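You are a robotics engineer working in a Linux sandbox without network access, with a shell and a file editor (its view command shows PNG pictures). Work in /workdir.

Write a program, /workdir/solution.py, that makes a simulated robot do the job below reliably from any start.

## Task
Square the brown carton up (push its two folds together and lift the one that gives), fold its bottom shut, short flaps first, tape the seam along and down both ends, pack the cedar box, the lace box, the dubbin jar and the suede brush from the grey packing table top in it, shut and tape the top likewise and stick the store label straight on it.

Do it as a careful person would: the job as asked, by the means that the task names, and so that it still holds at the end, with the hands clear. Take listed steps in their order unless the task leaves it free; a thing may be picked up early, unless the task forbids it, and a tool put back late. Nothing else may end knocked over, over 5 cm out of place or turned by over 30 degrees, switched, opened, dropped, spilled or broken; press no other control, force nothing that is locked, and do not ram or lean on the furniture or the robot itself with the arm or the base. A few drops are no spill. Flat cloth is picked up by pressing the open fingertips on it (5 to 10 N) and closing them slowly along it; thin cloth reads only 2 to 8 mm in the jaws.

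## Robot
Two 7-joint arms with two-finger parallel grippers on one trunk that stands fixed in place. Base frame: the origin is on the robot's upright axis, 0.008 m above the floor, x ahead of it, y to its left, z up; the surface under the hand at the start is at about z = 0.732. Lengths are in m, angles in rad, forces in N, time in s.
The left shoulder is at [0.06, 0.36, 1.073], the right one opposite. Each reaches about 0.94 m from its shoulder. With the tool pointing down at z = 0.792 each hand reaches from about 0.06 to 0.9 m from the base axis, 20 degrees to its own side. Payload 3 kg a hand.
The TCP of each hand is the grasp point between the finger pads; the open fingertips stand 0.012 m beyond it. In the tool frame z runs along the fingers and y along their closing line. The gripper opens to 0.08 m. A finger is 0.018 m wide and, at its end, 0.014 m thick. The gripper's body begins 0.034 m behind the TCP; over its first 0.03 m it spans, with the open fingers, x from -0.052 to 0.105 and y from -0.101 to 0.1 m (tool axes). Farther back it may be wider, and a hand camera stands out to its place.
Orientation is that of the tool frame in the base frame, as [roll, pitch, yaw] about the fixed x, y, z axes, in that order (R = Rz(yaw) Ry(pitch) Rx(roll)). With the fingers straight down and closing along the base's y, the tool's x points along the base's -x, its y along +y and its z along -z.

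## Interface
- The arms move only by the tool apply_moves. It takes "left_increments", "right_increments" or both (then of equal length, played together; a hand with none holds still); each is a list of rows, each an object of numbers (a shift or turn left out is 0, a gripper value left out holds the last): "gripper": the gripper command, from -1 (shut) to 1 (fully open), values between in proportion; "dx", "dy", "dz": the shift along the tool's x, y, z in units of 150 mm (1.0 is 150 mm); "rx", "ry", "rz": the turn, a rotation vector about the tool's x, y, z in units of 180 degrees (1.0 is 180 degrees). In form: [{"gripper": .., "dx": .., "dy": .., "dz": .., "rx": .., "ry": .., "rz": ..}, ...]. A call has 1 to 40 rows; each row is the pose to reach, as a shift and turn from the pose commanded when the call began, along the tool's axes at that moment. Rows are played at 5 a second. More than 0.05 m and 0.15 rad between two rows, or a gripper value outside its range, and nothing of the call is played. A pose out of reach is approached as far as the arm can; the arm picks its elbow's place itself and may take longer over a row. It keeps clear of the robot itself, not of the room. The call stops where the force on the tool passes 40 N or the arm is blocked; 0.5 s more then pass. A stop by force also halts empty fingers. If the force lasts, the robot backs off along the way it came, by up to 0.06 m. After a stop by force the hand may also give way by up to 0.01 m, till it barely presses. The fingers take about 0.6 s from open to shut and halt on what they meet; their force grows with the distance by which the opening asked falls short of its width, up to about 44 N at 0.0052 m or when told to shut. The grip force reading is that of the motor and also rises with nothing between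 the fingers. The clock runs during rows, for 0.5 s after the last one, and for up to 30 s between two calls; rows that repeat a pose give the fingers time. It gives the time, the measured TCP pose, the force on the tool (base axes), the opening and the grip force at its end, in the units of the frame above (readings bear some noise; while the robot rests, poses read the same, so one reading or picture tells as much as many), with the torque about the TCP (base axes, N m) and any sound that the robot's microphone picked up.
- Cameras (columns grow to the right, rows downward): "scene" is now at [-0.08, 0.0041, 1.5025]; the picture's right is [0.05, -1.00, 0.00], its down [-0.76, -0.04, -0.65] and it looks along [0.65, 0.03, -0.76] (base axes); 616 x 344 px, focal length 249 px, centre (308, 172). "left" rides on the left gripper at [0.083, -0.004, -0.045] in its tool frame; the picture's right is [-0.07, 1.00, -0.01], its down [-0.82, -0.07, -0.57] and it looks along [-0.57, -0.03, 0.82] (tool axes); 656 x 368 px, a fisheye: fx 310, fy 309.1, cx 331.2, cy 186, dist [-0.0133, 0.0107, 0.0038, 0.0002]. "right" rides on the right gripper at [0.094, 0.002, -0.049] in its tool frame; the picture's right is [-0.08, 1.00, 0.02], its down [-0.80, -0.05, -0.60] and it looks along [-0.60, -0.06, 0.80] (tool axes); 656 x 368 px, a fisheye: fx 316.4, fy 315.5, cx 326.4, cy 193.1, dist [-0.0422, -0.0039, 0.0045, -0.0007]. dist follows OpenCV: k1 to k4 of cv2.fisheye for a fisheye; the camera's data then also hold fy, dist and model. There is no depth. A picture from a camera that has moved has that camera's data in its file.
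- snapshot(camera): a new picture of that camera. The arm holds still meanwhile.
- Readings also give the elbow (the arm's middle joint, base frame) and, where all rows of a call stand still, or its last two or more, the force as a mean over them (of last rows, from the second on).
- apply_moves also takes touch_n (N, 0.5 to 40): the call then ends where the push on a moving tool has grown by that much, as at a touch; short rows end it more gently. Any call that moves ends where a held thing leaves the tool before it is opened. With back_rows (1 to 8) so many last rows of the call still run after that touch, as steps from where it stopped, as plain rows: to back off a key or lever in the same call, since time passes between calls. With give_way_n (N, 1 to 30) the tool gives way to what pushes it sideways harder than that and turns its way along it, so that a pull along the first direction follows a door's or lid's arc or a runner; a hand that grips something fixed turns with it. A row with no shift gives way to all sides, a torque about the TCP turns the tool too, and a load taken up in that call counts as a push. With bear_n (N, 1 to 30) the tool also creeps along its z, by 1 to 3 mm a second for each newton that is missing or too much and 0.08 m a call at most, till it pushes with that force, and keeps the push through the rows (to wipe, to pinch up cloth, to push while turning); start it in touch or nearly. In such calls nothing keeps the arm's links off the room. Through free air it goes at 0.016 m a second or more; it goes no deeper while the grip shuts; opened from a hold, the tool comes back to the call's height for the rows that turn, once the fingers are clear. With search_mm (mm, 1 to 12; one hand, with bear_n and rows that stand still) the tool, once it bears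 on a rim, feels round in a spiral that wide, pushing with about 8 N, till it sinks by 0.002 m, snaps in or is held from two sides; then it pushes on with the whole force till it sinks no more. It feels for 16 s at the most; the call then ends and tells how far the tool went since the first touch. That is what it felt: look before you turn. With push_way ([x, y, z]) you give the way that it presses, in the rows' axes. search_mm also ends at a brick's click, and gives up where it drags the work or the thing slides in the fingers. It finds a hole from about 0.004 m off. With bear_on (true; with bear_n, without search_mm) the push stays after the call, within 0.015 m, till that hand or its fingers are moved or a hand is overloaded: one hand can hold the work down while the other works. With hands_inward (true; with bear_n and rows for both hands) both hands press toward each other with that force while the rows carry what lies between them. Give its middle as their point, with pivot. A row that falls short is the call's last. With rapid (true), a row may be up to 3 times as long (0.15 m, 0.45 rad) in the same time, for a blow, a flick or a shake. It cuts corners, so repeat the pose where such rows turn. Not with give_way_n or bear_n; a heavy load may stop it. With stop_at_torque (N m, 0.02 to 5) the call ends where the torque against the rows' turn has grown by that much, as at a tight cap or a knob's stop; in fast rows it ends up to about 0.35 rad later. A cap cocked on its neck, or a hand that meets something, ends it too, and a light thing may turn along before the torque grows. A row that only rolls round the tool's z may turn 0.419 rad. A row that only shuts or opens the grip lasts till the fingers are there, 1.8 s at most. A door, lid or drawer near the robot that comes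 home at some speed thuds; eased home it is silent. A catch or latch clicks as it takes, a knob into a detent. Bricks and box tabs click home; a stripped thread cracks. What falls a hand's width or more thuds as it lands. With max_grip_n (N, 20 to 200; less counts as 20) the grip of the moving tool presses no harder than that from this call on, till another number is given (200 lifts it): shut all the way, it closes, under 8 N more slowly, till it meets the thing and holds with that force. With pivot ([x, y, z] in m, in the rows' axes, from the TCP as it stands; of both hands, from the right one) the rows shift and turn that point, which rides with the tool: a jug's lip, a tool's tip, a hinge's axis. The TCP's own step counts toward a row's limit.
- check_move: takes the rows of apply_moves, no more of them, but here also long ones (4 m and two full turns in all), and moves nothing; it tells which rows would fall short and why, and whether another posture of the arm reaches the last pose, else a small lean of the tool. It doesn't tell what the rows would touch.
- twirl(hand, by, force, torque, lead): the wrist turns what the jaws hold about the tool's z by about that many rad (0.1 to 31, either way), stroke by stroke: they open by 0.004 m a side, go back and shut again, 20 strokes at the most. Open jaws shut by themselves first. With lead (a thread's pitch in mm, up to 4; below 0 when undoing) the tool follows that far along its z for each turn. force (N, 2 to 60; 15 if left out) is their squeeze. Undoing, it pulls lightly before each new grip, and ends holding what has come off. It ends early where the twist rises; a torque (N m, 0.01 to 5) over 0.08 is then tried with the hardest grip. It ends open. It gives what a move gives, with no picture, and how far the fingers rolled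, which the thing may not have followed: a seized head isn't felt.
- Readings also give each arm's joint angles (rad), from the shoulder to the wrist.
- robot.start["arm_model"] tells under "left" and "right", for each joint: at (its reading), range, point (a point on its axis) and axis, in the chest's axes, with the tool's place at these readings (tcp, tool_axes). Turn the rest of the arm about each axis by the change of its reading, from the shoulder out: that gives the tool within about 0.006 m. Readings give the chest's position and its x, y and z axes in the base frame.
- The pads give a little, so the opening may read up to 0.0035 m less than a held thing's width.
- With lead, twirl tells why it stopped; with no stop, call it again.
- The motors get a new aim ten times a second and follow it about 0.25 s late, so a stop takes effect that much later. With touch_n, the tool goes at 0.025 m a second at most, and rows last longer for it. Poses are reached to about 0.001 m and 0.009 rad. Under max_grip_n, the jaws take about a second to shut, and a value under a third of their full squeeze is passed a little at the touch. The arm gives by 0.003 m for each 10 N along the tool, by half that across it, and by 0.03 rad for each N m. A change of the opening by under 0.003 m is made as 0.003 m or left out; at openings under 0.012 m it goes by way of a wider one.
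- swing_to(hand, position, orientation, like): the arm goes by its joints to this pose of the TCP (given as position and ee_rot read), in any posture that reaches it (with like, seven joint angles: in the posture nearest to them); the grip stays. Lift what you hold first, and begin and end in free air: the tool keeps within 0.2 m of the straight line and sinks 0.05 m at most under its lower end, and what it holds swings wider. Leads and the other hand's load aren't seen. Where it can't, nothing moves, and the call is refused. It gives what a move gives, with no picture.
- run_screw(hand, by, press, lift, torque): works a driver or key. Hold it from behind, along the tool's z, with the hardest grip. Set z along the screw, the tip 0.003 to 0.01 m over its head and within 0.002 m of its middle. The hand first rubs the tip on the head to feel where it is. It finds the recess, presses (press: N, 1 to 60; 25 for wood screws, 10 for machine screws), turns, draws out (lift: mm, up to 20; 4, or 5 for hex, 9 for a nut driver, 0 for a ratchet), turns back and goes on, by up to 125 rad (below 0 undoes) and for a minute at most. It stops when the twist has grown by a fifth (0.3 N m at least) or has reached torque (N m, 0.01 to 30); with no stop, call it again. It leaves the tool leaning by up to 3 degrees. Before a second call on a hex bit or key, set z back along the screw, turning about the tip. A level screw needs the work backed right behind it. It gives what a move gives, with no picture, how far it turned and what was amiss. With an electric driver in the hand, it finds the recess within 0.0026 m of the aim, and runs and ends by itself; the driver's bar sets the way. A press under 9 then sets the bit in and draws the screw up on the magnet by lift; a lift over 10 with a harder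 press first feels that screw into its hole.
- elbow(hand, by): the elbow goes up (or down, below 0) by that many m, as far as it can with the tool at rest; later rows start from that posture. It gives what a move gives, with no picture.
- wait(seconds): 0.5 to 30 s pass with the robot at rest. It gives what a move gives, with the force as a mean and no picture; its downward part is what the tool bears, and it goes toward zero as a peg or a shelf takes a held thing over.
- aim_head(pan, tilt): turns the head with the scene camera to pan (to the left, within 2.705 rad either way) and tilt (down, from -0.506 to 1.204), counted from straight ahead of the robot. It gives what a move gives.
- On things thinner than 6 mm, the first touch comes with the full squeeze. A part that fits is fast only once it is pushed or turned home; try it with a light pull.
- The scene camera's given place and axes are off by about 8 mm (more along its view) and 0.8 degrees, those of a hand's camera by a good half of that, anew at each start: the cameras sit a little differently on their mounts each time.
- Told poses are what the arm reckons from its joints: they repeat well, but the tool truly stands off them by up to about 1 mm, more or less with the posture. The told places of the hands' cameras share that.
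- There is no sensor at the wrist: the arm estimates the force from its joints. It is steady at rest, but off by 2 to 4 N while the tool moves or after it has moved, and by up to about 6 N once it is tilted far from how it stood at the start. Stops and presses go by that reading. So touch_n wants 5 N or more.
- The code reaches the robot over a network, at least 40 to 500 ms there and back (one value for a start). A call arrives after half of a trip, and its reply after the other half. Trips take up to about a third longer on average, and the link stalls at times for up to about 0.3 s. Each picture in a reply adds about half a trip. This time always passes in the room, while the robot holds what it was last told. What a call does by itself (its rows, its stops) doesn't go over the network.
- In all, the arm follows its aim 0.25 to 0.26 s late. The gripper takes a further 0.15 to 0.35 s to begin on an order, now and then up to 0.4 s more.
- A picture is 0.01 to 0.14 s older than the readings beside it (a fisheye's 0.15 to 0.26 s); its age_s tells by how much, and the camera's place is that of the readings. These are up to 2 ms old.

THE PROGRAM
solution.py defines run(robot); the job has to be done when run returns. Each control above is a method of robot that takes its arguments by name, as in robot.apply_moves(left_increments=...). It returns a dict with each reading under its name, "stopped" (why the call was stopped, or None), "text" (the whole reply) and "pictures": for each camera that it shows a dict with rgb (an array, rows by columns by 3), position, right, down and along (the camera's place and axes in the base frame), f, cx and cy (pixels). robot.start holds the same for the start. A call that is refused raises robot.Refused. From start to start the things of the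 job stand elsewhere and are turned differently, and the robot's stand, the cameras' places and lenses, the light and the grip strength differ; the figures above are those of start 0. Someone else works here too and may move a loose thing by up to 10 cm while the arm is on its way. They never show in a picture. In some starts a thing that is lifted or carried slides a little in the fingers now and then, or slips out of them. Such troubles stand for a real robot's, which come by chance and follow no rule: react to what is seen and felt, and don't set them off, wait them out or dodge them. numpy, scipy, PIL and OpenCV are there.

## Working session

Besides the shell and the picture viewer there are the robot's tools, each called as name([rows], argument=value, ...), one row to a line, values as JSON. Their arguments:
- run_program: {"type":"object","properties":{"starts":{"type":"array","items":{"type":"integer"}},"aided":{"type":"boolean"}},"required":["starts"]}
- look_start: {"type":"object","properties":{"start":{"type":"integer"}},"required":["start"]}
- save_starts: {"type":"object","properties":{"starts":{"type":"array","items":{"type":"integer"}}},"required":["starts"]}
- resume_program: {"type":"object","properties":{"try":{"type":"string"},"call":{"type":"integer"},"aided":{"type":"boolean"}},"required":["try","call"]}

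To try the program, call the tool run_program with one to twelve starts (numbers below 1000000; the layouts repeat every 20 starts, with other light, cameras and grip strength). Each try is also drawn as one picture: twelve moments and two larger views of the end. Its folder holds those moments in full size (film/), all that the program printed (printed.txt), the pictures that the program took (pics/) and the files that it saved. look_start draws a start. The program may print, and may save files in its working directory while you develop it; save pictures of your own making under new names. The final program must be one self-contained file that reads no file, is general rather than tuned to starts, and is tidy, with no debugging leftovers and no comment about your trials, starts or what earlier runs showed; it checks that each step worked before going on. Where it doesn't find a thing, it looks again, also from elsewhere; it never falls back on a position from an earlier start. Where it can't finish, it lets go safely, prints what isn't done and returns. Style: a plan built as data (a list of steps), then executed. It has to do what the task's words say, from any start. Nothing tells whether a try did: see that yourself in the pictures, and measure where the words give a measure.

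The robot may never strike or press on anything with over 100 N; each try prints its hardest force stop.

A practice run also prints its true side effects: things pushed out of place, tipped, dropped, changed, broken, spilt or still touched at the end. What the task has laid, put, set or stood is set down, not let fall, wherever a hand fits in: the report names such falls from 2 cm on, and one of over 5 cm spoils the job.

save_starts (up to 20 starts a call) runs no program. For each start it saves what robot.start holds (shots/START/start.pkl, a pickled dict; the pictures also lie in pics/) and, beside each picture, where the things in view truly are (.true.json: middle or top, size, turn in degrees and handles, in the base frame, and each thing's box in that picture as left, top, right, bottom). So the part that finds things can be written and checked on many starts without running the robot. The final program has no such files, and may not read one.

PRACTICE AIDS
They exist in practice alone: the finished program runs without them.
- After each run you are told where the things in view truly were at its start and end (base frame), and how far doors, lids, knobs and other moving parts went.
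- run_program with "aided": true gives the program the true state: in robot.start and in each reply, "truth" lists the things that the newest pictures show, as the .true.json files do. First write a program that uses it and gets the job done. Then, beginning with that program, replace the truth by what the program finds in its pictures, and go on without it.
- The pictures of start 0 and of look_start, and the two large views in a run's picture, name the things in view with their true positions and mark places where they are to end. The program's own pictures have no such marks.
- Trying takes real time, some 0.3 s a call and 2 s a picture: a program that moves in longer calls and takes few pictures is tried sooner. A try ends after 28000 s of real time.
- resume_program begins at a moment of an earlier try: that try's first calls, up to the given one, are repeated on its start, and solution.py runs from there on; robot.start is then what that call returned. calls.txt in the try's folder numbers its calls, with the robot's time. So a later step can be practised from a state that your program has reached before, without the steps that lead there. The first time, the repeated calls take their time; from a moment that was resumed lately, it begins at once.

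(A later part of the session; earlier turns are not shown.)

```bash
cd /workdir && cat src/60_steps.py src/70_plan.py
```

```text
# ---------------------------------------------------------------- the steps

def calibrate(bench, views, flat, height_doubt, spans):
    """Fit the flat carton's place and the cameras' errors to each other."""
    fit = fit_outline(views, lambda v: Place(v[:3], v[3]).put(KINDS['flat carton'].solids), flat.values,
                      [0.03, 0.03, height_doubt, 5], 'tan', spans=spans, loose=list(bench.cameras.values()))
    expect(fit.agreement > 0.6, 'the views of the flat carton do not agree')
    return Place(fit.values[:3], fit.values[3])


def slot_depth(views, flat):
    """How clearly the slots between the upper flaps show where they would be, away from the fold that gives."""
    across = flat.world(lattice(np.arange(-0.047, -0.022, 0.002), [-0.11, -0.095, -0.08, 0.08, 0.095, 0.11], FLAT_THICKNESS))
    return sum(np.ptp(sample(view.contrast('white'), view.pixels(across)).mean(1)) for view in views)


def survey(bench):
    arms = bench.arms
    for wide in bench.overviews():
        flat = find('flat carton', wide, Place((0.6, 0, TABLE_HEIGHT), -90), (0.32, 0.5))
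        if flat:
            break
    expect(flat, 'the flat carton is nowhere to be seen')
    facing, close = Place(flat.origin, heading(flat.origin)), []
    arms.both([Pose(facing(-0.04, 0.17 * side, 0.3), leaning(-side * facing.s, 5, side * facing.s)) for side in (1, -1)], hold=1)
    close += bench.look(*HANDS)
    arms.both([Pose(facing(-0.1, 0.135 * side, 0.27), pointing(-Z, -facing.e)) for side in (1, -1)], hold=1)
    close += bench.look(*HANDS)
    flat = calibrate(bench, wide + close, flat, 0.015, (0.03, 0.02, 0.012, 0.006, 0.003))
    flat = max(flat, flat.shifted(turn=180), key=lambda place: slot_depth(close, place))

    feeling = fingertip(flat(z=FLAT_THICKNESS), pointing(-Z, -facing.e), 0)
    arms.both((feeling.moved(0.12 * Z), watching('right', flat)))
    arms.move('left', feeling.moved(0.012 * Z), step=0.02)
    expect(arms.move('left', feeling.moved(-0.012 * Z), step=0.002, touch_n=6), 'the carton is not felt where it is seen')
    arms.bear('left', 8)
    height = arms.pose('left').p[2] - TIP - FLAT_THICKNESS - 0.002
    bench.rise('left')
    flat = calibrate(bench, wide + close, Place([*flat.origin[:2], height], flat.yaw), 0.0001, (0.006, 0.003, 0.002))

    table = find('table', wide, Place((0.4, 0, height), 0), (0.25, 0.4))
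    expect(table, "the table's edges are not seen")
    bench.things = {'table': table, 'flat carton': flat}
    for name, e, s in (('blue store box', 0.6, 0.4), ('green store box', 0.6, -0.4), ('leaflet', 0.47, 0)):
        place = find(name, wide, table.shifted(e, s), (0.2, 0.25))
        expect(place, f'the {name} is not seen')
        bench.things[name] = place
    for name in ('tape gun', 'label', *GOODS):
        if not bench.find(name, wide + close):
            bench.seek(name, HANDS)


def pick_up(bench, hand, name, hold, heights, widths, force):
    """Take a thing at the pose hold(place), looking at it from each of the heights on the way down."""
    arms = bench.arms
    for _ in range(4):
        pose = hold(bench.hover(hand, name, hold, heights))
        arms.move(hand, pose.moved(0.035 * Z))
        if not arms.move(hand, pose, step=0.005, touch_n=12):
            arms.shift(hand, 0, width=0, hold=4, max_grip_n=force)
            if widths[0] < arms.width(hand) < widths[1]:
                arms.holds[hand] = widths[0]
                return pose
            arms.release(hand, pose.width)
        bench.rise(hand)
    raise Trouble(f'the fingers do not get hold of the {name}')


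def take(bench, name, grip):
    """Pick one of the goods up with the left hand; grip(place) tells the turn and lean of the hand."""
    width = GOODS[name].size[1]
    pose = pick_up(bench, 'left', name, lambda place: gripping(name, place, *grip(place)), (0.12, 0.05), (width - 0.008, width + 0.004), 20)
    bench.put_back['left'] = lambda: set_down(bench, 'left', pose)


def set_down(bench, hand, pose, height=0.25):
    """Carry what a hand holds to a pose on the table, coming from that height, and let go."""
    arms = bench.arms
    arms.move(hand, pose.moved(height * Z).jaws(0), pose.moved(0.015 * Z).jaws(0), step=0.03)
    arms.move(hand, pose.jaws(0), step=0.002, touch_n=9)
    arms.release(hand, pose.width)
    bench.rise(hand)


def make_room(bench):
    arms, things = bench.arms, bench.things
    bench.work = choose_work_place(things)
    bench.squaring = choose_squaring_place(things, bench.work)
    room = room_needed(things, bench.squaring, bench.work)
    arms.move('right', lookout('right'))
    for _ in range(2 * len(GOODS)):
        names = [name for name in GOODS if not can_stay(things, name, room, bench.work)]
        moves = ((name, choose_parking(things, name, room, bench.work, margin)) for margin in (0.012, 0.003) for name in names)
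        name, parking = next((move for move in moves if move[1]), (None, None))
        if parking is None:
            break
        spot, grip = parking
        take(bench, name, lambda place: grip)
        arms.shift('left', 0.065 * Z, step=0.025)
        set_down(bench, 'left', gripping(name, spot, *grip), 0.065)
        things[name] = spot


def slide_carton(bench):
    """Two fingertips press on the flat carton and slide it to where there is room at both folds."""
    arms, goal = bench.arms, bench.squaring
    for _ in range(7):
        flat = bench.see_flat_carton()
        if flat.distance(goal) < 0.008 and abs(wrap(flat.yaw - goal.yaw)) < 3:
            return
        path = [place for place in sliding_path(flat, goal, 13) if abs(wrap(place.yaw - flat.yaw)) < 62]
        middle = flat.toward(path[-1], 0.5)
        turn = heading(middle.origin) / 2 - middle.yaw

        def on_sheet(place, up):
            line = place.shifted(turn=turn)
            return [fingertip(line(0, 0.1 * side, FLAT_THICKNESS + up), pointing(-Z, side * line.s), 0) for side in (1, -1)]

        arms.both(on_sheet(flat, 0.12), on_sheet(flat, 0.012))
        arms.both(on_sheet(flat, 0.001), step=0.003)
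        arms.both(*[on_sheet(place, 0.001) for place in path[:1] * 6 + path], step=0.012, turn=0.05, hold=1, bear_n=8)
        bench.rise(*HANDS)
    raise Trouble('the flat carton does not slide into place')


def square_up(bench):
    """Push the folds together, lift the one that gives, and bend the creases past square so that the carton stays open."""
    arms, flat = bench.arms, bench.see_flat_carton()
    arms.both(prising(flat, 2, -0.03, 0.12), prising(flat, 2, -0.02, 0.03))
    arms.both(prising(flat, 2, -0.016, 0.005), step=0.005)
    arms.both(prising(flat, 2, -0.013), prising(flat, 2, 0.012), step=0.002, hold=1)
    arms.both(prising(flat, 5, 0.016), prising(flat, 10, 0.02), step=0.004, hold=2)
    arms.both(*[prising(flat, *stage) for stage in ((20, 0.012), (30, 0.008), (45, 0.005))],
              *[overbending(flat, *stage) for stage in OVERBENDING], step=0.008)
    tube = bench.work.shifted(turn=TUBE_TURN)
    end = tube.shifted(0.04)
    arms.both(*[overbending(flat.toward(end, share), 105, 0, 30, 12, 0, 0.05) for share in np.linspace(0, 1, 10)],
              step=0.012, turn=0.07)
    arms.both(*[overbending(end, *stage) for stage in EASING], step=0.008)
    arms.both(overbending(end, 62, 25, 15, 10, -0.035, 0.006), step=0.015)
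    arms.both([arms.aim[hand].moved(0.02 * Z - 0.015 * SIDE[hand] * end.e) for hand in HANDS])
    bench.rise(*HANDS)
    bench.carton = Carton(tube, 62, None, None, None)
    expect(bench.see_tube().angle > 45, 'the carton does not stay open')
    del bench.things['flat carton']


# Angle between the walls, slope between the folds, lean of each hand, squeeze and lift.
OVERBENDING = ((55, 12, 12, 12, 0.003, 0.004), (70, 5, 20, 12, 0.002, 0.006), (90, 0, 25, 12, 0.001, 0.008),
               (105, 0, 30, 12, 0, 0.008), (120, 0, 35, 12, 0, 0.008), (130, 0, 42, 12, 0, 0.008), (120, 0, 35, 12, 0, 0.02))
EASING = ((105, 0, 30, 10, 0, 0.008), (90, 10, 22, 10, 0, 0.004), (80, 18, 18, 10, 0, 0.003), (70, 23, 15, 10, 0, 0.003),
          (62, 25, 15, 10, -0.004, 0.003))


def stand_on_top(bench):
    """Stand the open carton up by one of its bottom flaps."""
    arms, carton = bench.arms, bench.see_tube()
    tube, height = carton.place, SHORT * sin(carton.angle) + BOARD
    pinch = upending(tube, height, 0, 0, width=0.04)
    arms.move('right', upending(tube, height, 45, 0.1, width=0.04).moved(-0.08 * tube.s),
              pinch.moved(0.07 * Z - 0.06 * tube.s), pinch.moved(-0.045 * tube.s))
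    arms.move('right', pinch, step=0.012)
    arms.grip('right', 0.001)
    stand = bench.work.shifted(turn=STAND_TURN)
    arms.move('right', *[upending(tube.toward(stand, angle / 90), height, angle, 0.012) for angle in range(0, 91, 10)], step=0.015)
    arms.move('right', upending(stand, height, 90, 0), step=0.003, hold=1)
    arms.release('right', 0.04)
    arms.shift('right', 0.07 * Z)
    bench.carton = carton._replace(place=stand)
    bench.see_carton(RIM_ON_FLAPS, (0, 0, 0, 0), angle=77)


def crease_bottom_short_flaps(bench):
    arms, rim = bench.arms, bench.see_carton(RIM_ON_FLAPS, bench.carton.flaps, bench.carton.angle).rim
    arms.both(on_bottom_short_flaps(rim, 0, 0.04, 0.08), on_bottom_short_flaps(rim, 0, 0.015))
    arms.both(*[on_bottom_short_flaps(rim, angle) for angle in (*range(0, 120, 15), 119, 119, *range(105, 29, -15))], step=0.01)
    arms.both(on_bottom_short_flaps(rim, 0, 0.02), on_bottom_short_flaps(rim, 0, 0.04, 0.08))
    flaps = bench.see_carton(RIM_ON_FLAPS, (0, 63, 0, 63), angle=87).flaps
    expect(min(flaps[1::2]) > 50, 'a short flap springs back too far')


def turn_lengthwise(bench):
    """Carry the standing carton to the work place by a long flap."""
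    arms, carton = bench.arms, bench.carton

    def pinch(place, up, width):
        return Pose(place(0, -(SHORT + BOARD) / 2, RIM_ON_FLAPS + FLAP - 0.02 + up), pointing(-Z, place.e), width)

    arms.move('right', pinch(carton.place, 0.08, 0.04), pinch(carton.place, 0.04, 0.04))
    arms.move('right', pinch(carton.place, 0, 0.04), step=0.012)
    arms.grip('right', 0.001)
    arms.move('right', *[pinch(carton.place.toward(bench.work, share), 0.015, 0) for share in np.linspace(0, 1, 8)], step=0.015, turn=0.1)
    arms.move('right', pinch(bench.work, 0, 0), step=0.003, hold=1)
    arms.release('right', 0.03)
    arms.shift('right', 0.07 * Z)
    bench.carton = carton._replace(place=bench.work)
    carton = bench.see_carton(RIM_ON_FLAPS, carton.flaps)
    expect(carton.place.distance(bench.work) < 0.02, 'the carton is not at the work place')


def crease_top_short_flaps(bench):
    arms, carton = bench.arms, bench.see_carton(RIM_UPRIGHT, bench.carton.flaps)
    rim = carton.rim
    arms.both(on_top_short_flaps(rim, 0, 0.02, 0.1), on_top_short_flaps(rim, 0, 0.018))
    arms.both(*[on_top_short_flaps(rim, angle) for angle in (0, 10, 20, *range(30, 120, 15), 119, 119, 90, 65, 45)], step=0.01)
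    arms.both(on_top_short_flaps(rim, 45, up=0.1))
    flaps = bench.see_carton(RIM_UPRIGHT, (carton.flaps[0], 60, carton.flaps[2], 60)).flaps
    expect(min(flaps[1::2]) > 50, 'a short flap springs back too far')


def fold_long_flaps(bench, height):
    """The left hand keeps the short flaps down till the first long flap is over them, then folds the second."""
    arms, rim, empty = bench.arms, bench.carton.rim, height == RIM_ON_FLAPS
    angles = [-10, 0, 12, 24, 36, 48] if empty else [-80, -60, -45, -30, -15, 0, 15, 30, 48]

    def on_flap_at(hand, angle, up=0.0):
        return on_long_flap(rim, hand, angle, up, by_edge=empty)

    arms.both((holding_short_flaps(rim, 0.12), on_flap_at('right', angles[0], 0.06 if empty else 0.14)),
              (holding_short_flaps(rim, 0.06), on_flap_at('right', angles[0], 0.015 if empty else 0.03)))
    arms.move('left', holding_short_flaps(rim, 0), step=0.01, hold=1)
    arms.move('right', *[on_flap_at('right', angle) for angle in angles[1:]], step=0.008, hold=1)
    arms.move('left', holding_short_flaps(rim, 0.13), step=0.02)
    arms.move('right', *[on_flap_at('right', angle) for angle in (57, 68, 79, 90)], on_flap_at('right', 90, -0.003), step=0.008, hold=1)
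    arms.bear('right', 14)
    arms.move('left', on_flap_at('left', angles[0], 0.05 if empty else 0.12), on_flap_at('left', angles[0], 0.015 if empty else 0.03))
    arms.move('left', *[on_flap_at('left', angle) for angle in (*angles[1:], 60, 75, 90)], on_flap_at('left', 90, -0.004), step=0.01, hold=3)
    arms.both(*[[on_flap_at(hand, angle) for hand in HANDS] for angle in (75, 60, 45, 30, 15)], step=0.012)
    arms.both([on_flap_at(hand, 0, 0.03) for hand in HANDS])
    arms.settle(*HANDS)
    flaps = bench.see_carton(height, HALF_SHUT).flaps
    expect(min(flaps[::2]) > 25, 'a long flap springs back too far')


HALF_SHUT, SHUT = (44, 90, 44, 90), (90, 90, 90, 90)


def fetch_gun(bench):
    """Take the gun by its handle and rear it up. Returns how it sits in the fingers."""
    arms, things = bench.arms, bench.things
    feeder = solids_of(things, ['label'])

    def seat_at(place):
        clear = clearance(rearing_gun(place, 0).world(hand_points(0.05)), feeder) > 0.006
        return GUN_SEAT if clear else HIGH_GUN_SEAT

    pick_up(bench, 'right', 'tape gun', lambda place: rearing_gun(place, 0, seat_at(place)).jaws(0.05), (0.2, 0.1), (0.015, 0.03), 200)
    place = things['tape gun']
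    bench.put_back['right'] = lambda: return_gun(bench, seat_at(place))
    arms.move('right', *[rearing_gun(place, share, seat_at(place)) for share in np.linspace(0.1, 1, 10)], step=0.015, turn=0.1)
    return seat_at(place)


def return_gun(bench, seat):
    arms, place = bench.arms, bench.things['tape gun']
    arms.move('right', rearing_gun(place, 1, seat).moved(0.1 * Z), rearing_gun(place, 1, seat).moved(0.02 * Z))
    arms.move('right', *[rearing_gun(place, share, seat) for share in np.linspace(1, 0.02, 11)], step=0.012, turn=0.1)
    arms.move('right', rearing_gun(place, 0, seat), step=0.002, touch_n=10)
    arms.release('right', 0.05)
    bench.rise('right')


def tape_seam(bench, height):
    """Roll the tape up the far end, along the seam and down the near end, while the left hand holds the flaps shut."""
    arms = bench.arms
    face = bench.see_carton(height, HALF_SHUT).face
    r, end = ROLLER_RADIUS, LONG / 2 + BOARD

    def roll(*stages, **options):
        arms.move('right', *[taping(face, *stage, seat) for stage in stages], **options)
        log('ROLL', stages[-1][2], face.local(gun_in_hand(arms.pose('right'), seat, GUN_ROLLER)) * 1000, 'give', (face.local(gun_in_hand(arms.pose('right'), seat, GUN_ROLLER)) - [stages[-1][0], 0, stages[-1][1]]) * 1000)  # DEV

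    arms.both((holding_long_flaps(face, 0.1, JAW_LIMIT), lookout('right', 0.12, 0.1)))
    arms.move('left', holding_long_flaps(face, 0.06, JAW_LIMIT))
    arms.move('left', *[holding_long_flaps(face, up, width) for up, width in ((0.02, 0.08), (0.014, 0.065), (0.01, 0.05), (0.006, 0.035))], step=0.008)
    arms.move('left', holding_long_flaps(face, -0.003, 0.035), step=0.003)
    arms.bear('left', 14)
    seat = fetch_gun(bench)
    arms.shift('right', 0.1 * Z)
    arms.move('right', taping(face, end + r + 0.02, 0.04, 88, seat).moved(-0.12 * face.s))
    roll((end + r + 0.02, 0.02, 88), (end + r + 0.014, -0.055, 88), step=0.03)
    bench.look('right', 'scene')  # DEV
    roll((end + r - 0.009, -0.055, 88), step=0.004, hold=2)
    roll((end + r - 0.009, -0.004, 88), *[(end - 0.007 + (r - 0.002) * cos(a), r * sin(a) - 0.002, 88) for a in (22, 45, 67, 90)], step=0.007, hold=1)
    roll((0.02, r - 0.003, 88), step=0.01, hold=1)
    arms.shift('left', 0.03 * Z, step=0.01)
    arms.shift('left', 0.2 * face.s + 0.05 * Z)
    arms.settle('left')
    bench.look('right', 'scene')  # DEV
    roll((-0.02, r - 0.004, 70), (-0.06, r - 0.006, 52), (0.004 - end, r - 0.007, 40), step=0.012, hold=1)
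    arms.move('left', pressing(face, 0.05, 0.2, 0.07, 0.06), pressing(face, 0.05, 0, 0.07, 0.06), pressing(face, 0.05, 0, 0.025, 0.06))
    arms.move('left', pressing(face, 0.05, 0, 0, 0.06), step=0.005)
    arms.bear('left', 14)
    roll((-end - 0.008, r - 0.007, 40), (-end - r - 0.006, -0.002, 38), (-end - r - 0.006, -0.005, 35), step=0.005, hold=1)
    roll((0.006 - end - r, -0.005, 35), step=0.003, hold=1)
    roll((0.006 - end - r, -0.05, 35), step=0.008, hold=1)
    roll((-end - r - 0.02, -0.05, 35), (-end - r - 0.02, 0.03, 45), step=0.015)
    arms.shift('left', 0.04 * Z, step=0.015)
    arms.settle('left')
    arms.move('left', watching('left', bench.carton.place))
    roll((-0.08, 0.06, 55), (0.05, 0.07, 80))
    bench.look('right', 'scene')  # DEV
    return_gun(bench, seat)
    bench.see_carton(height, SHUT)


def turn_over(bench):
    """Turn the carton end over end between both hands, a quarter turn at a time."""
    arms, place, squeeze = bench.arms, bench.carton.place, 0.0055
    arms.both(clamping(place, 0, 0.025, -0.04, 0.12))
    for start, below, lifts in ((0, 0.025, (0, 0.003)), (90, 0.088, (0.002, 0))):
        arms.both(clamping(place, start, below, -0.015, lifts[0]), step=0.03)
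        arms.both(clamping(place, start, below, squeeze, lifts[0]), step=0.003, hold=1)
        path = [clamping(place.toward(bench.work, turn / 90), start + turn, below, squeeze, 0.015) for turn in range(0, 91, 10)]
        arms.both(*path, step=0.02, turn=0.1, hold=1)
        place = bench.work
        arms.both(clamping(place, start + 90, below, squeeze, lifts[1]), step=0.003, hold=1)
        arms.both(clamping(place, start + 90, below, -0.015, lifts[1]), step=0.005)
    arms.both(clamping(place, 180, 0.088, -0.025, 0.02), clamping(place, 180, 0.088, -0.08, 0.18))
    bench.carton = bench.carton._replace(place=place)
    bench.see_carton(RIM_UPRIGHT, (0, 0, 0, 0))


def spread_long_flaps(bench):
    arms, rim = bench.arms, bench.carton.rim
    arms.both(spreading(rim, 0, 0.16), spreading(rim, 0, 0.1))
    arms.both(*[spreading(rim, angle) for angle in (*range(0, 106, 15), *range(105, 29, -15))], step=0.012)
    bench.rise(*HANDS)
    expect(max(bench.see_carton(RIM_UPRIGHT, SPREAD).flaps[::2]) < -40, 'a long flap does not stay out of the way')


def pack(bench, name):
    arms, (roll, tilt, e, s, up), width = bench.arms, GOODS[name].stow, GOODS[name].size[1]
    solids = round_open_carton(bench.things, name, bench.carton.place)
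    take(bench, name, lambda place: easiest_grip(name, place, solids)[:1])
    bench.rise('left')
    place = bench.see_carton(RIM_UPRIGHT, bench.carton.flaps, hands=['right']).place

    def inside(share, above):
        return reaching_in(place, roll * share, tilt, e * share, s, up + above)

    arms.move('left', inside(0, 0.25 - up), inside(0, 0.16 - up))
    arms.move('left', inside(0, 0.015), step=0.012)
    arms.move('left', *[inside(share, 0.015 * (1 - share ** 2)) for share in (0.25, 0.5, 0.75, 1)], step=0.005, turn=0.06, hold=1)
    arms.release('left', width + 0.004, width + 0.008, width + 0.014)
    arms.move('left', inside(1, 0.025), inside(0.66, 0.03), inside(0.33, 0.03), inside(0, 0.03), step=0.01, turn=0.08)
    arms.move('left', inside(0, 0.22 - up), step=0.02)


def peel_label(bench):
    """Pinch the label by a corner of its free end and peel it off the feeder. Returns the side of that corner."""
    arms = bench.arms
    label = bench.hover('right', 'label', lambda place: Pose(place(0.02), pointing(-Z, place.e)), [0.2])
    solids = solids_of(bench.things, [name for name in FIXTURES if name != 'label']) + bench.carton.place.put([block(LONG, SHORT, RIM_UPRIGHT)])
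    side = max((1, -1), key=lambda side: min(ease('right', peeling(label, side, 0.06, -0.003, 0.02), solids), 0.01))

    def corner(*stages, **options):
        arms.move('right', *[peeling(label, side, *stage) for stage in stages], **options)

    corner((0.06, 0.1, 0.02), (0.06, 0.02, 0.02))
    corner((0.06, 0.003, 0.02), (0.045, -0.003, 0.02), (0.03, -0.003, 0.02), (0.026, -0.003, 0.02), (0.026, 0, 0.014), step=0.004, hold=2)
    corner((0.028, 0.008, 0), step=0.003, hold=4)
    corner((0.02, 0.033, 0), (0.02, 0.07, 0), step=0.005)
    corner((0.02, 0.14, 0), step=0.015)
    return side


def see_label(bench, face, up):
    """The place of the label on or over the carton's face, as seen from straight above; None if it is not there."""
    bench.arms.move('left', Pose(face(-0.04, LABEL_OFF_SEAM, up + 0.14), pointing(-Z, -face.e), JAW_LIMIT), hold=1)
    views = bench.look('left')
    marks = [('grey', 1, border(LABEL_LENGTH - 0.006, LABEL_WIDTH - 0.005, 0)), ('grey', -1, border(LABEL_LENGTH + 0.012, LABEL_WIDTH + 0.012, 0))]
    place, score = search(views, marks, face.shifted(0, LABEL_OFF_SEAM, up), (0.03, 0.03), range(-30, 31, 3), 0.002)
    fit = fit_outline(views, lambda v: Place(v[:3], v[3]).put([block(LABEL_LENGTH, LABEL_WIDTH, 0.0005)]), place.values,
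                      [0.01, 0.01, 0.005, 5], 'paper', spans=(0.004, 0.003, 0.002))
    log('LABEL', score, fit.agreement, face.local(fit.values[:3]), fit.values[3] - face.yaw, 'true', face.local(TL()['centre']), wrap(TL()['yaw'] - 90 - face.yaw, 180), TL()['foot_top_z'])  # DEV
    return Place(fit.values[:3], fit.values[3]) if score > 0.3 else None


def stick_label(bench):
    """Hold the label over the carton, square it with the seam by sight, and press it on from its free end."""
    arms, face = bench.arms, bench.see_carton(RIM_UPRIGHT, SHUT).face
    side, frame = peel_label(bench), face
    arms.move('right', laying_label(frame, side, 0.11, 0, 0.1), step=0.03, turn=0.12)
    for _ in range(2):
        arms.move('right', laying_label(frame, side, 0.03, 0, dip=-8), step=0.015, hold=2)
        label = see_label(bench, face, 0.03)
        expect(label, 'the label is not in the fingers')
        seen = Place(label(0, -LABEL_OFF_SEAM, face.origin[2] - label.origin[2]), label.yaw)
        frame = Place(face.world(seen.local(frame.origin)), frame.yaw + face.yaw - seen.yaw)

    def dab(e, *heights):
        return [pressing(face, e * side, LABEL_OFF_SEAM, up) for up in heights]

    arms.move('right', laying_label(frame, side, 0.018, 0), step=0.004)
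    arms.shift('left', 0.14 * face.s)
    arms.move('left', pressing(face, 0.032 * side, 0.08, 0.1), *dab(0.032, 0.025))
    arms.move('left', *dab(0.032, -0.004), step=0.004, hold=2)
    arms.move('right', laying_label(frame, side, 0.018, 0.014), hold=3)
    arms.move('right', laying_label(frame, side, 0.018, 0.014, 0.03), step=0.004)
    arms.move('right', laying_label(frame, side, 0.08, 0.014, 0.1))
    arms.move('left', *dab(0.032, 0.02), *[pose for e in (0.01, -0.012, -0.034) for pose in dab(e, 0.02, -0.004, -0.004, -0.004, 0.02)], step=0.005)
    bench.rise(*HANDS)
    arms.move('right', lookout('right'))
    label = see_label(bench, face, 0)
    expect(label and abs(label.yaw - face.yaw) < 4, 'the label does not lie straight on the carton')


def withdraw(bench):
    bench.rise(*HANDS)
    bench.arms.both([lookout(hand) for hand in HANDS])


# ---------------------------------------------------------------- the plan

Step = namedtuple('Step', 'what do arguments', defaults=[()])
PLAN = [
    Step('find the things', survey),
    Step('make room on the table', make_room),
    Step('slide the flat carton clear', slide_carton),
    Step('square the carton up', square_up),
    Step('stand it bottom up', stand_on_top),
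    Step('fold the short bottom flaps', crease_bottom_short_flaps),
    Step('turn the seam toward the robot', turn_lengthwise),
    Step('fold the long bottom flaps', fold_long_flaps, [RIM_ON_FLAPS]),
    Step('tape the bottom', tape_seam, [RIM_ON_FLAPS]),
    Step('turn the carton over', turn_over),
    Step('bend the long top flaps out', spread_long_flaps),
    *(Step(f'pack the {name}', pack, [name]) for name in GOODS),
    Step('fold the short top flaps', crease_top_short_flaps),
    Step('fold the long top flaps', fold_long_flaps, [RIM_UPRIGHT]),
    Step('tape the top', tape_seam, [RIM_UPRIGHT]),
    Step('stick the label on', stick_label),
    Step('take the hands away', withdraw),
]


def let_go(bench):
    """Put back what the hands hold and take them clear."""
    arms = bench.arms
    for hand in HANDS:
        try:
            if arms.holds[hand] is not None and hand in bench.put_back:
                bench.rise(hand)
                bench.put_back.pop(hand)()
            elif arms.holds[hand] is not None:
                arms.release(hand, 0.04)
            arms.shift(hand, 0.005 * Z - 0.035 * arms.aim[hand].R[:, 2], step=0.01)
        except (Trouble, arms.robot.Refused) as trouble:
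            print(f'While freeing the {hand} hand: {trouble}')
    for hand in HANDS:
        try:
            bench.rise(hand)
        except (Trouble, arms.robot.Refused) as trouble:
            print(f'While raising the {hand} hand: {trouble}')


def attempt(bench, step):
    for _ in range(3):
        try:
            step.do(bench, *step.arguments)
            return True
        except (Trouble, bench.arms.robot.Refused) as trouble:
            print(f'Trying to {step.what}: {trouble}')
            let_go(bench)
    return False


def run(robot):
    bench = Bench(robot)
    for number, step in enumerate(PLAN):
        if not attempt(bench, step):
            print('Not done:', '; '.join(left.what for left in PLAN[number:]))
            return
    print('The carton is packed, taped and labelled.')
```

```bash
cd /workdir && cat build.py dev/ov.py dev/lg.sh dev/vk.py dev/d.py; ls dev data runs | head -150
```

```text
"""build.py [run first] [last] : dev build (optionally resuming at step `first` of a run);  build.py final"""
import os, sys, glob, re, pickle, base64
src = ''.join(open(f).read() for f in sorted(glob.glob('/workdir/src/*.py'))); a = sys.argv[1:]
if a == ['final']:
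    src = ''.join(l for l in src.splitlines(True) if '# DEV' not in l)
else:
    calls, state, first = 0, None, 0
    if a and not a[0].isdigit():
        first = int(a[1]); calls, st = pickle.load(open(glob.glob(f'/workdir/runs/{a[0]}/states.pkl')[0], 'rb'))[first]; state = base64.b64encode(pickle.dumps(st)).decode(); print('resume', a[0], 'call', calls); a = a[2:]
    names = re.findall(r'^def (\w+)', open('/workdir/src/60_steps.py').read(), re.M)
    src += f'\nCALLS0, STATE, FIRST, LAST, STEPNAMES = {calls}, {state!r}, {first}, {int(a[0]) if a else 99}, {names}\n' + open('/workdir/dev/ov.py').read()
if os.environ.get('EXP'): src += open(os.environ['EXP']).read() + "\nSTEPNAMES.append('exp'); PLAN = (PLAN if LAST < 99 else []) + [wrapped(98, Step('exp', exp))]\n"
compile(src, 's', 'exec'); open('/workdir/solution.py', 'w').write(src)


# ---- dev overlay
import pickle, base64, traceback, time
np.set_printoptions(precision=3, suppress=True, linewidth=200)
REC, TRUE, STATES, LOG = [], {}, {}, []
def truth(o):
    t = o.get('truth', [])
    if isinstance(t, dict): t = t.get('things', t)
    return {x['name']: x for x in t}
def TL(): return TRUE.get('store label', dict(centre=[0, 0, 0], yaw=0, foot_top_z=0))
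def log(*a): LOG.append(' '.join(map(str, a)))
LIM = {'left': [[-2.86234, 2.86234], [-1.72788, 1.72788], [-2.86234, 2.86234], [0.10472, 3.03687], [-2.86234, 2.86234], [-0.57596, 3.12414], [-3.64774, 2.07694]], 'right': [[-2.86234, 2.86234], [-1.72788, 1.72788], [-2.86234, 2.86234], [0.10472, 3.03687], [-2.86234, 2.86234], [-0.57596, 3.12414], [-3.64774, 2.07694]]}
class Dev: calls = CALLS0; step = -1
_call, _look, _fit, _find = Arms.call, Bench.look, Bench.fit_carton, Bench.find
def jm(arms, h):
    q = np.array(arms.readings[h + '_joint angles']); lim = np.array(LIM[h]); m = np.minimum(q - lim[:, 0], lim[:, 1] - q)
    return f' J{m.argmin() + 1}:{m.min():.2f}' if m.min() < 0.15 else ''
def call(self, control, **kw):
    o = _call(self, control, **kw); Dev.calls += 1
    if control != 'snapshot':
        fr = [f for f in traceback.extract_stack() if f.name in STEPNAMES]
        log(f"  #{Dev.calls} t{o['time_s']:.0f} L{fr[-1].lineno if fr else 0}", *[f"{h[0]}{'*' if h + '_increments' in kw else ''} {self.pose(h).p} F{self.force(h).round().astype(int)} w{self.width(h) * 1000:.1f}{jm(self, h)}" for h in HANDS], (o['stopped'] or '')[:150], *[l[:160] for l in o['text'].split('\n') if 'heard' in l or 'out of reach' in l])
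    return o
def look(self, *names):
    V = []
    for c in names or self.cameras:
        V += _look(self, c); o = self.arms.readings; p = dict(o['pictures'][c]); p['rgb'] = cv2.imencode('.png', np.ascontiguousarray(p['rgb']))[1]; t = truth(o)
        REC.append(dict(tag=Dev.step, call=Dev.calls, cam=c, pic=p, tool=V[-1].tool and tuple(V[-1].tool), truth=t)); TRUE.update({k: {**v, 'call': Dev.calls} for k, v in t.items()})
    g = TRUE.get('red tape gun')
    if self.arms.holds['right'] == 0.015 and g: p = self.arms.pose('right'); log('GUN in hand', p.R.T @ (g['centre'] - p.p), 'tilt', g['tilt'])
    return V
def true_carton():
    d = {k[13:]: v for k, v in TRUE.items() if k.startswith('brown carton') and v['call'] > Dev.calls - 3}; s = ''
    for a, b in (('left wall', 'right wall'), ('', 'back wall')):
        if a in d and b in d: s = f"{(np.array(d[a]['centre']) + d[b]['centre']) / 2}"
    if '' in d: s += f" front {d['']['centre']} yaw {d['']['yaw']} tilt {d['']['tilt']}"
    return s + ' ' + ' '.join(f"{''.join(w[0] for w in k.split())}={v['now']:.0f}" for k, v in sorted(d.items()) if abs(v.get('now', 0)) > 1.5)
def fit_carton(self, *a):
    try: return _fit(self, *a)
    finally: log(f'CARTON seen {self.fit.values[:2]} {self.fit.values[2:].round(1)} agr {self.fit.agreement:.2f} | true', true_carton())
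def find_(self, name, views, near=None):
    p = _find(self, name, views, near); t = TRUE.get({'tape gun': 'red tape gun', 'label': 'store label'}.get(name, name))
    log('FIND', name, *(['none'] if p is None else [p.values[[0, 1, 3]], np.round(p.info, 2), t and ((p.origin - t['centre'])[:2] * 1000).round()])); return p
Arms.call, Bench.look, Bench.fit_carton, Bench.find = call, look, fit_carton, find_
def enc(x):
    if isinstance(x, Place): return ('P', x.values.tolist())
    if isinstance(x, Camera): return ('K', {k: enc(v) for k, v in vars(x).items()})
    if isinstance(x, Pose): return ('O', [enc(v) for v in x])
    if isinstance(x, Carton): return ('C', [enc(v) for v in x])
    if isinstance(x, dict): return ('D', {k: enc(v) for k, v in x.items()})
    if isinstance(x, np.ndarray): return ('A', x.tolist())
    return ('V', x)
def dec(x):
    k, v = x
    if k == 'K': c = Camera((0, 0)); vars(c).update({a: dec(b) for a, b in v.items()}); return c
    return {'P': lambda: Place(v[:3], v[3]), 'O': lambda: Pose(*map(dec, v)), 'C': lambda: Carton(*map(dec, v)), 'D': lambda: {a: dec(b) for a, b in v.items()}, 'A': lambda: np.array(v), 'V': lambda: v}[k]()
_init, _run = Bench.__init__, run
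def init(self, robot):
    _init(self, robot); Dev.bench = self
    if STATE: vars(self).update(dec(pickle.loads(base64.b64decode(STATE))))
Bench.__init__ = init
def snapshot_state(bench): return (Dev.calls, enc({k: v for k, v in vars(bench).items() if k not in ('arms', 'fit', 'views', 'put_back')}))
def wrapped(i, step):
    def do(bench, *a):
        Dev.step = i; STATES.setdefault(i, snapshot_state(bench)); log(f'STEP {i} {step.what} @{Dev.calls}')
        try: r = step.do(bench, *a)
        except Exception as x: log('FAIL', repr(x)[:200], [f.lineno for f in traceback.extract_tb(x.__traceback__)]); bench.look(); raise
        STATES[i + 1] = snapshot_state(bench); return r
    return step._replace(do=do)
PLAN = [wrapped(i, s) for i, s in enumerate(PLAN)][FIRST:LAST]
def run(robot):
    try: _run(robot)
    except Exception as x:
        if not isinstance(x, Trouble): print(traceback.format_exc()[-700:])
        Dev.bench.look()
    finally:
        STATES['end'] = snapshot_state(Dev.bench)
        pickle.dump(REC, open('rec.pkl', 'wb')); pickle.dump(STATES, open('states.pkl', 'wb')); open('log.txt', 'w').write('\n'.join(LOG) + '\n')
#!/bin/bash
# lg.sh run [tail-lines] : log of a run without the routine lines
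f=$(ls -d /workdir/runs/$1* | tail -1)/log.txt
if [ -n "$2" ]; then tail -n $2 $f | cut -c1-230; else grep -v '^  #' $f | cut -c1-230; fi
"""batched IK following"""
import glob, pickle
exec(''.join(open(f).read() for f in sorted(glob.glob('/workdir/src/[0-5]*.py'))))
np.set_printoptions(precision=3, suppress=True, linewidth=200)
S0 = pickle.load(open('/workdir/shots/0/start.pkl', 'rb'))
class VArm:
    def __init__(s, h):
        m = S0['arm_model'][h]; s.h = h; s.q0 = np.array(m['at']); s.lim = np.array(m['range']); c = np.array(S0['chest position'])
        s.pt = np.array(m['point']) + c; s.ax = unit(m['axis']); s.tcp = np.array(m['tcp']) + c; s.R0 = np.array(m['tool_axes']).T
        s.K = np.array([[[0, -a[2], a[1]], [a[2], 0, -a[0]], [-a[1], a[0], 0]] for a in s.ax])
    def fk(s, q):
        n = len(q); R = np.tile(np.eye(3), (n, 1, 1)); t = np.zeros((n, 3)); P = []; A = []
        for i in range(7):
            p = R @ s.pt[i] + t; P.append(p); A.append(R @ s.ax[i]); d = (q[:, i] - s.q0[i])[:, None, None]
            R = R @ (np.eye(3) + np.sin(d) * s.K[i] + (1 - np.cos(d)) * (s.K[i] @ s.K[i])); t = p - R @ s.pt[i]
        return R @ s.tcp + t, R @ s.R0, np.stack(P, 1), np.stack(A, 1)
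    def ik(s, p, R, q, it=6):
        mid = s.lim.mean(1); half = (s.lim[:, 1] - s.lim[:, 0]) / 2
        for k in range(it + 1):
            pp, RR, P, A = s.fk(q); D = R @ RR.transpose(0, 2, 1)
            e = np.c_[p - pp, 0.1 * np.c_[D[:, 2, 1] - D[:, 1, 2], D[:, 0, 2] - D[:, 2, 0], D[:, 1, 0] - D[:, 0, 1]]]
            if k == it: break
            J = np.concatenate([np.cross(A, pp[:, None] - P), 0.2 * A], 2).transpose(0, 2, 1)
            Ji = J.transpose(0, 2, 1) @ np.linalg.inv(J @ J.transpose(0, 2, 1) + 1e-4 * np.eye(6))
            x = (q - mid) / half; g = -0.2 * x ** 9 * (k < it - 2); g[:, 2] -= 0.02 * q[:, 2] * (k < it - 2)
            dq = (Ji @ e[..., None] + (np.eye(7) - Ji @ J) @ g[..., None])[..., 0]
            q = np.clip(q + dq * np.minimum(1, 0.3 / (np.abs(dq).max(1, keepdims=True) + 1e-9)), s.lim[:, 0], s.lim[:, 1])
        return q, np.linalg.norm(e, axis=1), P
    def follow(s, paths):
        """paths: [candidate][waypoint] Pose. -> per waypoint: joint margins (n,7), err, wrist distance, q"""
        V = np.array([[np.r_[w.p, tip_and_twist(s.h, w.R)] for w in path] for path in paths]); n = len(V)
        q = np.tile(s.q0, (n, 1)); last = np.tile(np.r_[s.tcp, tip_and_twist(s.h, s.R0)], (n, 1)); out = []
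        for j in range(V.shape[1]):
            d = V[:, j] - last; k = int(max(np.linalg.norm(d[:, :3], axis=1).max() / 0.05, np.linalg.norm(d[:, 3:], axis=1).max() / 0.2)) + 1; E = np.zeros(n); M = np.full((n, 7), 9.); W = np.zeros(n)
            for i in range(1, k + 1):
                v = last + d * i / k
                R = (Rotation.from_rotvec(np.c_[v[:, 3:5], 0 * v[:, 0]]) * Rotation.from_rotvec(v[:, 5:6] * Z)).as_matrix() @ upright(0)
                q, e, P = s.ik(v[:, :3], R, q); E = np.maximum(E, e); M = np.minimum(M, np.minimum(q - s.lim[:, 0], s.lim[:, 1] - q)); W = np.maximum(W, np.linalg.norm(P[:, 5] - P[:, 0], axis=1))
            last = V[:, j]; out.append((M, E, W, q))
        return [np.stack(x, 1) for x in zip(*out)]
ARM = {h: VArm(h) for h in HANDS}
"""offline access to src + recordings"""
import glob, pickle, sys, os, shutil
from PIL import Image
exec(''.join(open(f).read() for f in sorted(glob.glob('/workdir/src/[0-7]*.py'))))
np.set_printoptions(precision=4, suppress=True, linewidth=200)
def keep():
    for f in glob.glob('/workdir/runs/*/rec.pkl'):
        shutil.move(f, '/workdir/data/' + f.split('/')[-2] + '.pkl')
def recs(name):
    keep(); R = pickle.load(open(sorted(glob.glob(f'/workdir/data/{name}*.pkl'))[0], 'rb'))
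    for r in R:
        if 'pic' in r: r['pic']['rgb'] = cv2.imdecode(r['pic']['rgb'], 1)
    return R
def save(ims, f='/tmp/a.png', cols=None):
    cols = cols or len(ims); w = max(i.shape[1] for i in ims); h = max(i.shape[0] for i in ims)
    W = np.zeros((h * ((len(ims) + cols - 1) // cols), w * cols, 3), np.uint8)
    for i, im in enumerate(ims):
        im = np.clip(im, 0, 255); W[(i // cols) * h:(i // cols) * h + im.shape[0], (i % cols) * w:(i % cols) * w + im.shape[1]] = im if im.ndim == 3 else im[..., None]
    Image.fromarray(W).save(f)
import json
def shot(k):
    S = pickle.load(open(f'/workdir/shots/{k}/start.pkl', 'rb')); T = {}
    for c in ('right', 'left', 'scene'):
        d = json.load(open(f'/workdir/shots/{k}/pics/000_{c}.true.json'))
        for x in (d if isinstance(d, list) else d.get('things', d)): T[x['name']] = x
    return [dict(tag='park', cam=c, pic=S['pictures'][c], truth=T, tool=None if c == 'scene' else (np.array(S[c + '_position']), Rotation.from_euler('xyz', S[c + '_ee_rot']).as_matrix(), 0.08)) for c in ('left', 'right', 'scene')]
def views(R):
    E = {c: Camera(np.array([.003, .005]) * (1 + (c == 'scene'))) for c in ('left', 'right', 'scene')}
    V = [View(E[r['cam']], r['pic'], r['tool'] and Pose(*r['tool'])) for r in R]
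    for v, r in zip(V, R): v.name = r['cam']; v.raw = r['pic']['rgb'].astype(np.float32)
    return V
def alltruth(R): return {k: v for r in R for k, v in r['truth'].items()}
def true_flat(T):
    zt = T['red tape gun']['foot_top_z'][0]
    l, k = np.array(T['brown carton left wall']['centre']), np.array(T['brown carton back wall']['centre']); u = unit((k - l) * [1, 1, 0]); c = l + 0.11 * u; c[2] = zt
    return Place(c, heading(u))
def draw(v, solids, screens=(), im=None, sc=2, col=(0,255,255)):
    if im is None: im=cv2.resize(v.raw,None,fx=sc,fy=sc,interpolation=cv2.INTER_CUBIC).clip(0,255).astype(np.uint8)
    a,b,sh=edge_samples(solids,0.006); C=np.vstack([s.reshape(-1,3) for s in solids]); P=C[a]+sh*(C[b]-C[a]); ch,n=outline(v,solids,P,C[b]-C[a],list(screens))
    for p in (v.pixels(P[ch])+.5)*sc-.5: cv2.circle(im,tuple(int(round(x)) for x in p),1,col,-1)
    return im
def load(k, run='068'):
    R = recs(f'0??_start{k}'); V = views(R); o, yaw, E = pickle.load(open('/workdir/data/cal.pkl', 'rb'))[k]; T = alltruth(R)
    for v in V[:3]: v.camera.error = E[v.name]
    return R, V, T
def ortho(v, P):
    px = v.pixels(P).astype(np.float32); return cv2.remap(v.raw, px[..., 0], px[..., 1], cv2.INTER_CUBIC).clip(0, 255)
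def tplace(x, turn=0): return Place([*x['centre'][:2], x['foot_top_z'][0]], x['yaw'] + turn)
def grid(im, n):
    im = im.copy(); im[::n] = im[::n] * 0.6 + [0, 100, 100]; im[:, ::n] = im[:, ::n] * 0.6 + [0, 100, 100]; return im
data:
060
061
066_start22.pkl
066_start27.pkl
068_start100.pkl
068_start101.pkl
068_start102.pkl
068_start103.pkl
068_start104.pkl
068_start105.pkl
068_start106.pkl
068_start107.pkl
068_start108.pkl
068_start109.pkl
069_start104.pkl
070_start104.pkl
071_start104.pkl
072_start104.pkl
073_start104.pkl
074_start104.pkl
cal.pkl
world.pkl

dev:
cam.py
col.py
d.py
e1.py
e10.py
e11.py
e12.py
e13.py
e14.py
e15.py
e16.py
e17.py
e18.py
e19.py
e2.py
e20.py
e21.py
e22.py
e23.py
e24.py
e25.py
e26.py
e27.py
e28.py
e29.py
e2b.py
e3.py
e30.py
e31.py
e32.py
e33.py
e34.py
e35.py
e36.py
e37.py
e38.py
e39.py
e4.py
e40.py
e41.py
e5.py
e6.py
e7.py
e8.py
e9.py
flip.py
k1.py
k2.py
k3.py
k4.py
k5.py
k6.py
k7.py
k8.py
k9.py
kin.py
lay.py
lg.sh
lib0.py
m.py
m2.py
ov.py
p1.py
rec.py
sh.py
sq.py
tr.py
v1.py
v2.py
vk.py
where.py
x1.py
x2.py

runs:
002_start0
003_start16
004_start0
005_start9
006_start9
007_start9
008_start9
009_start9
010_start0
011_start0
012_start10
013_start10
014_start10
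015_start10
015_start9
016_start10
017_start14
018_start14
019_start14
020_start14
021_start14
022_start14
023_start14
024_start14
025_start14
026_start14
027_start14
028_start14
029_start14
030_start14
031_start14
032_start14
033_start14
034_start14
035_start14
036_start14
037_start14
038_start14
039_start14
040_start14
041_start14
042_start14
043_start14
044_start14
045_start14
046_start14
047_start14
048_start14
049_start14
050_start14
```

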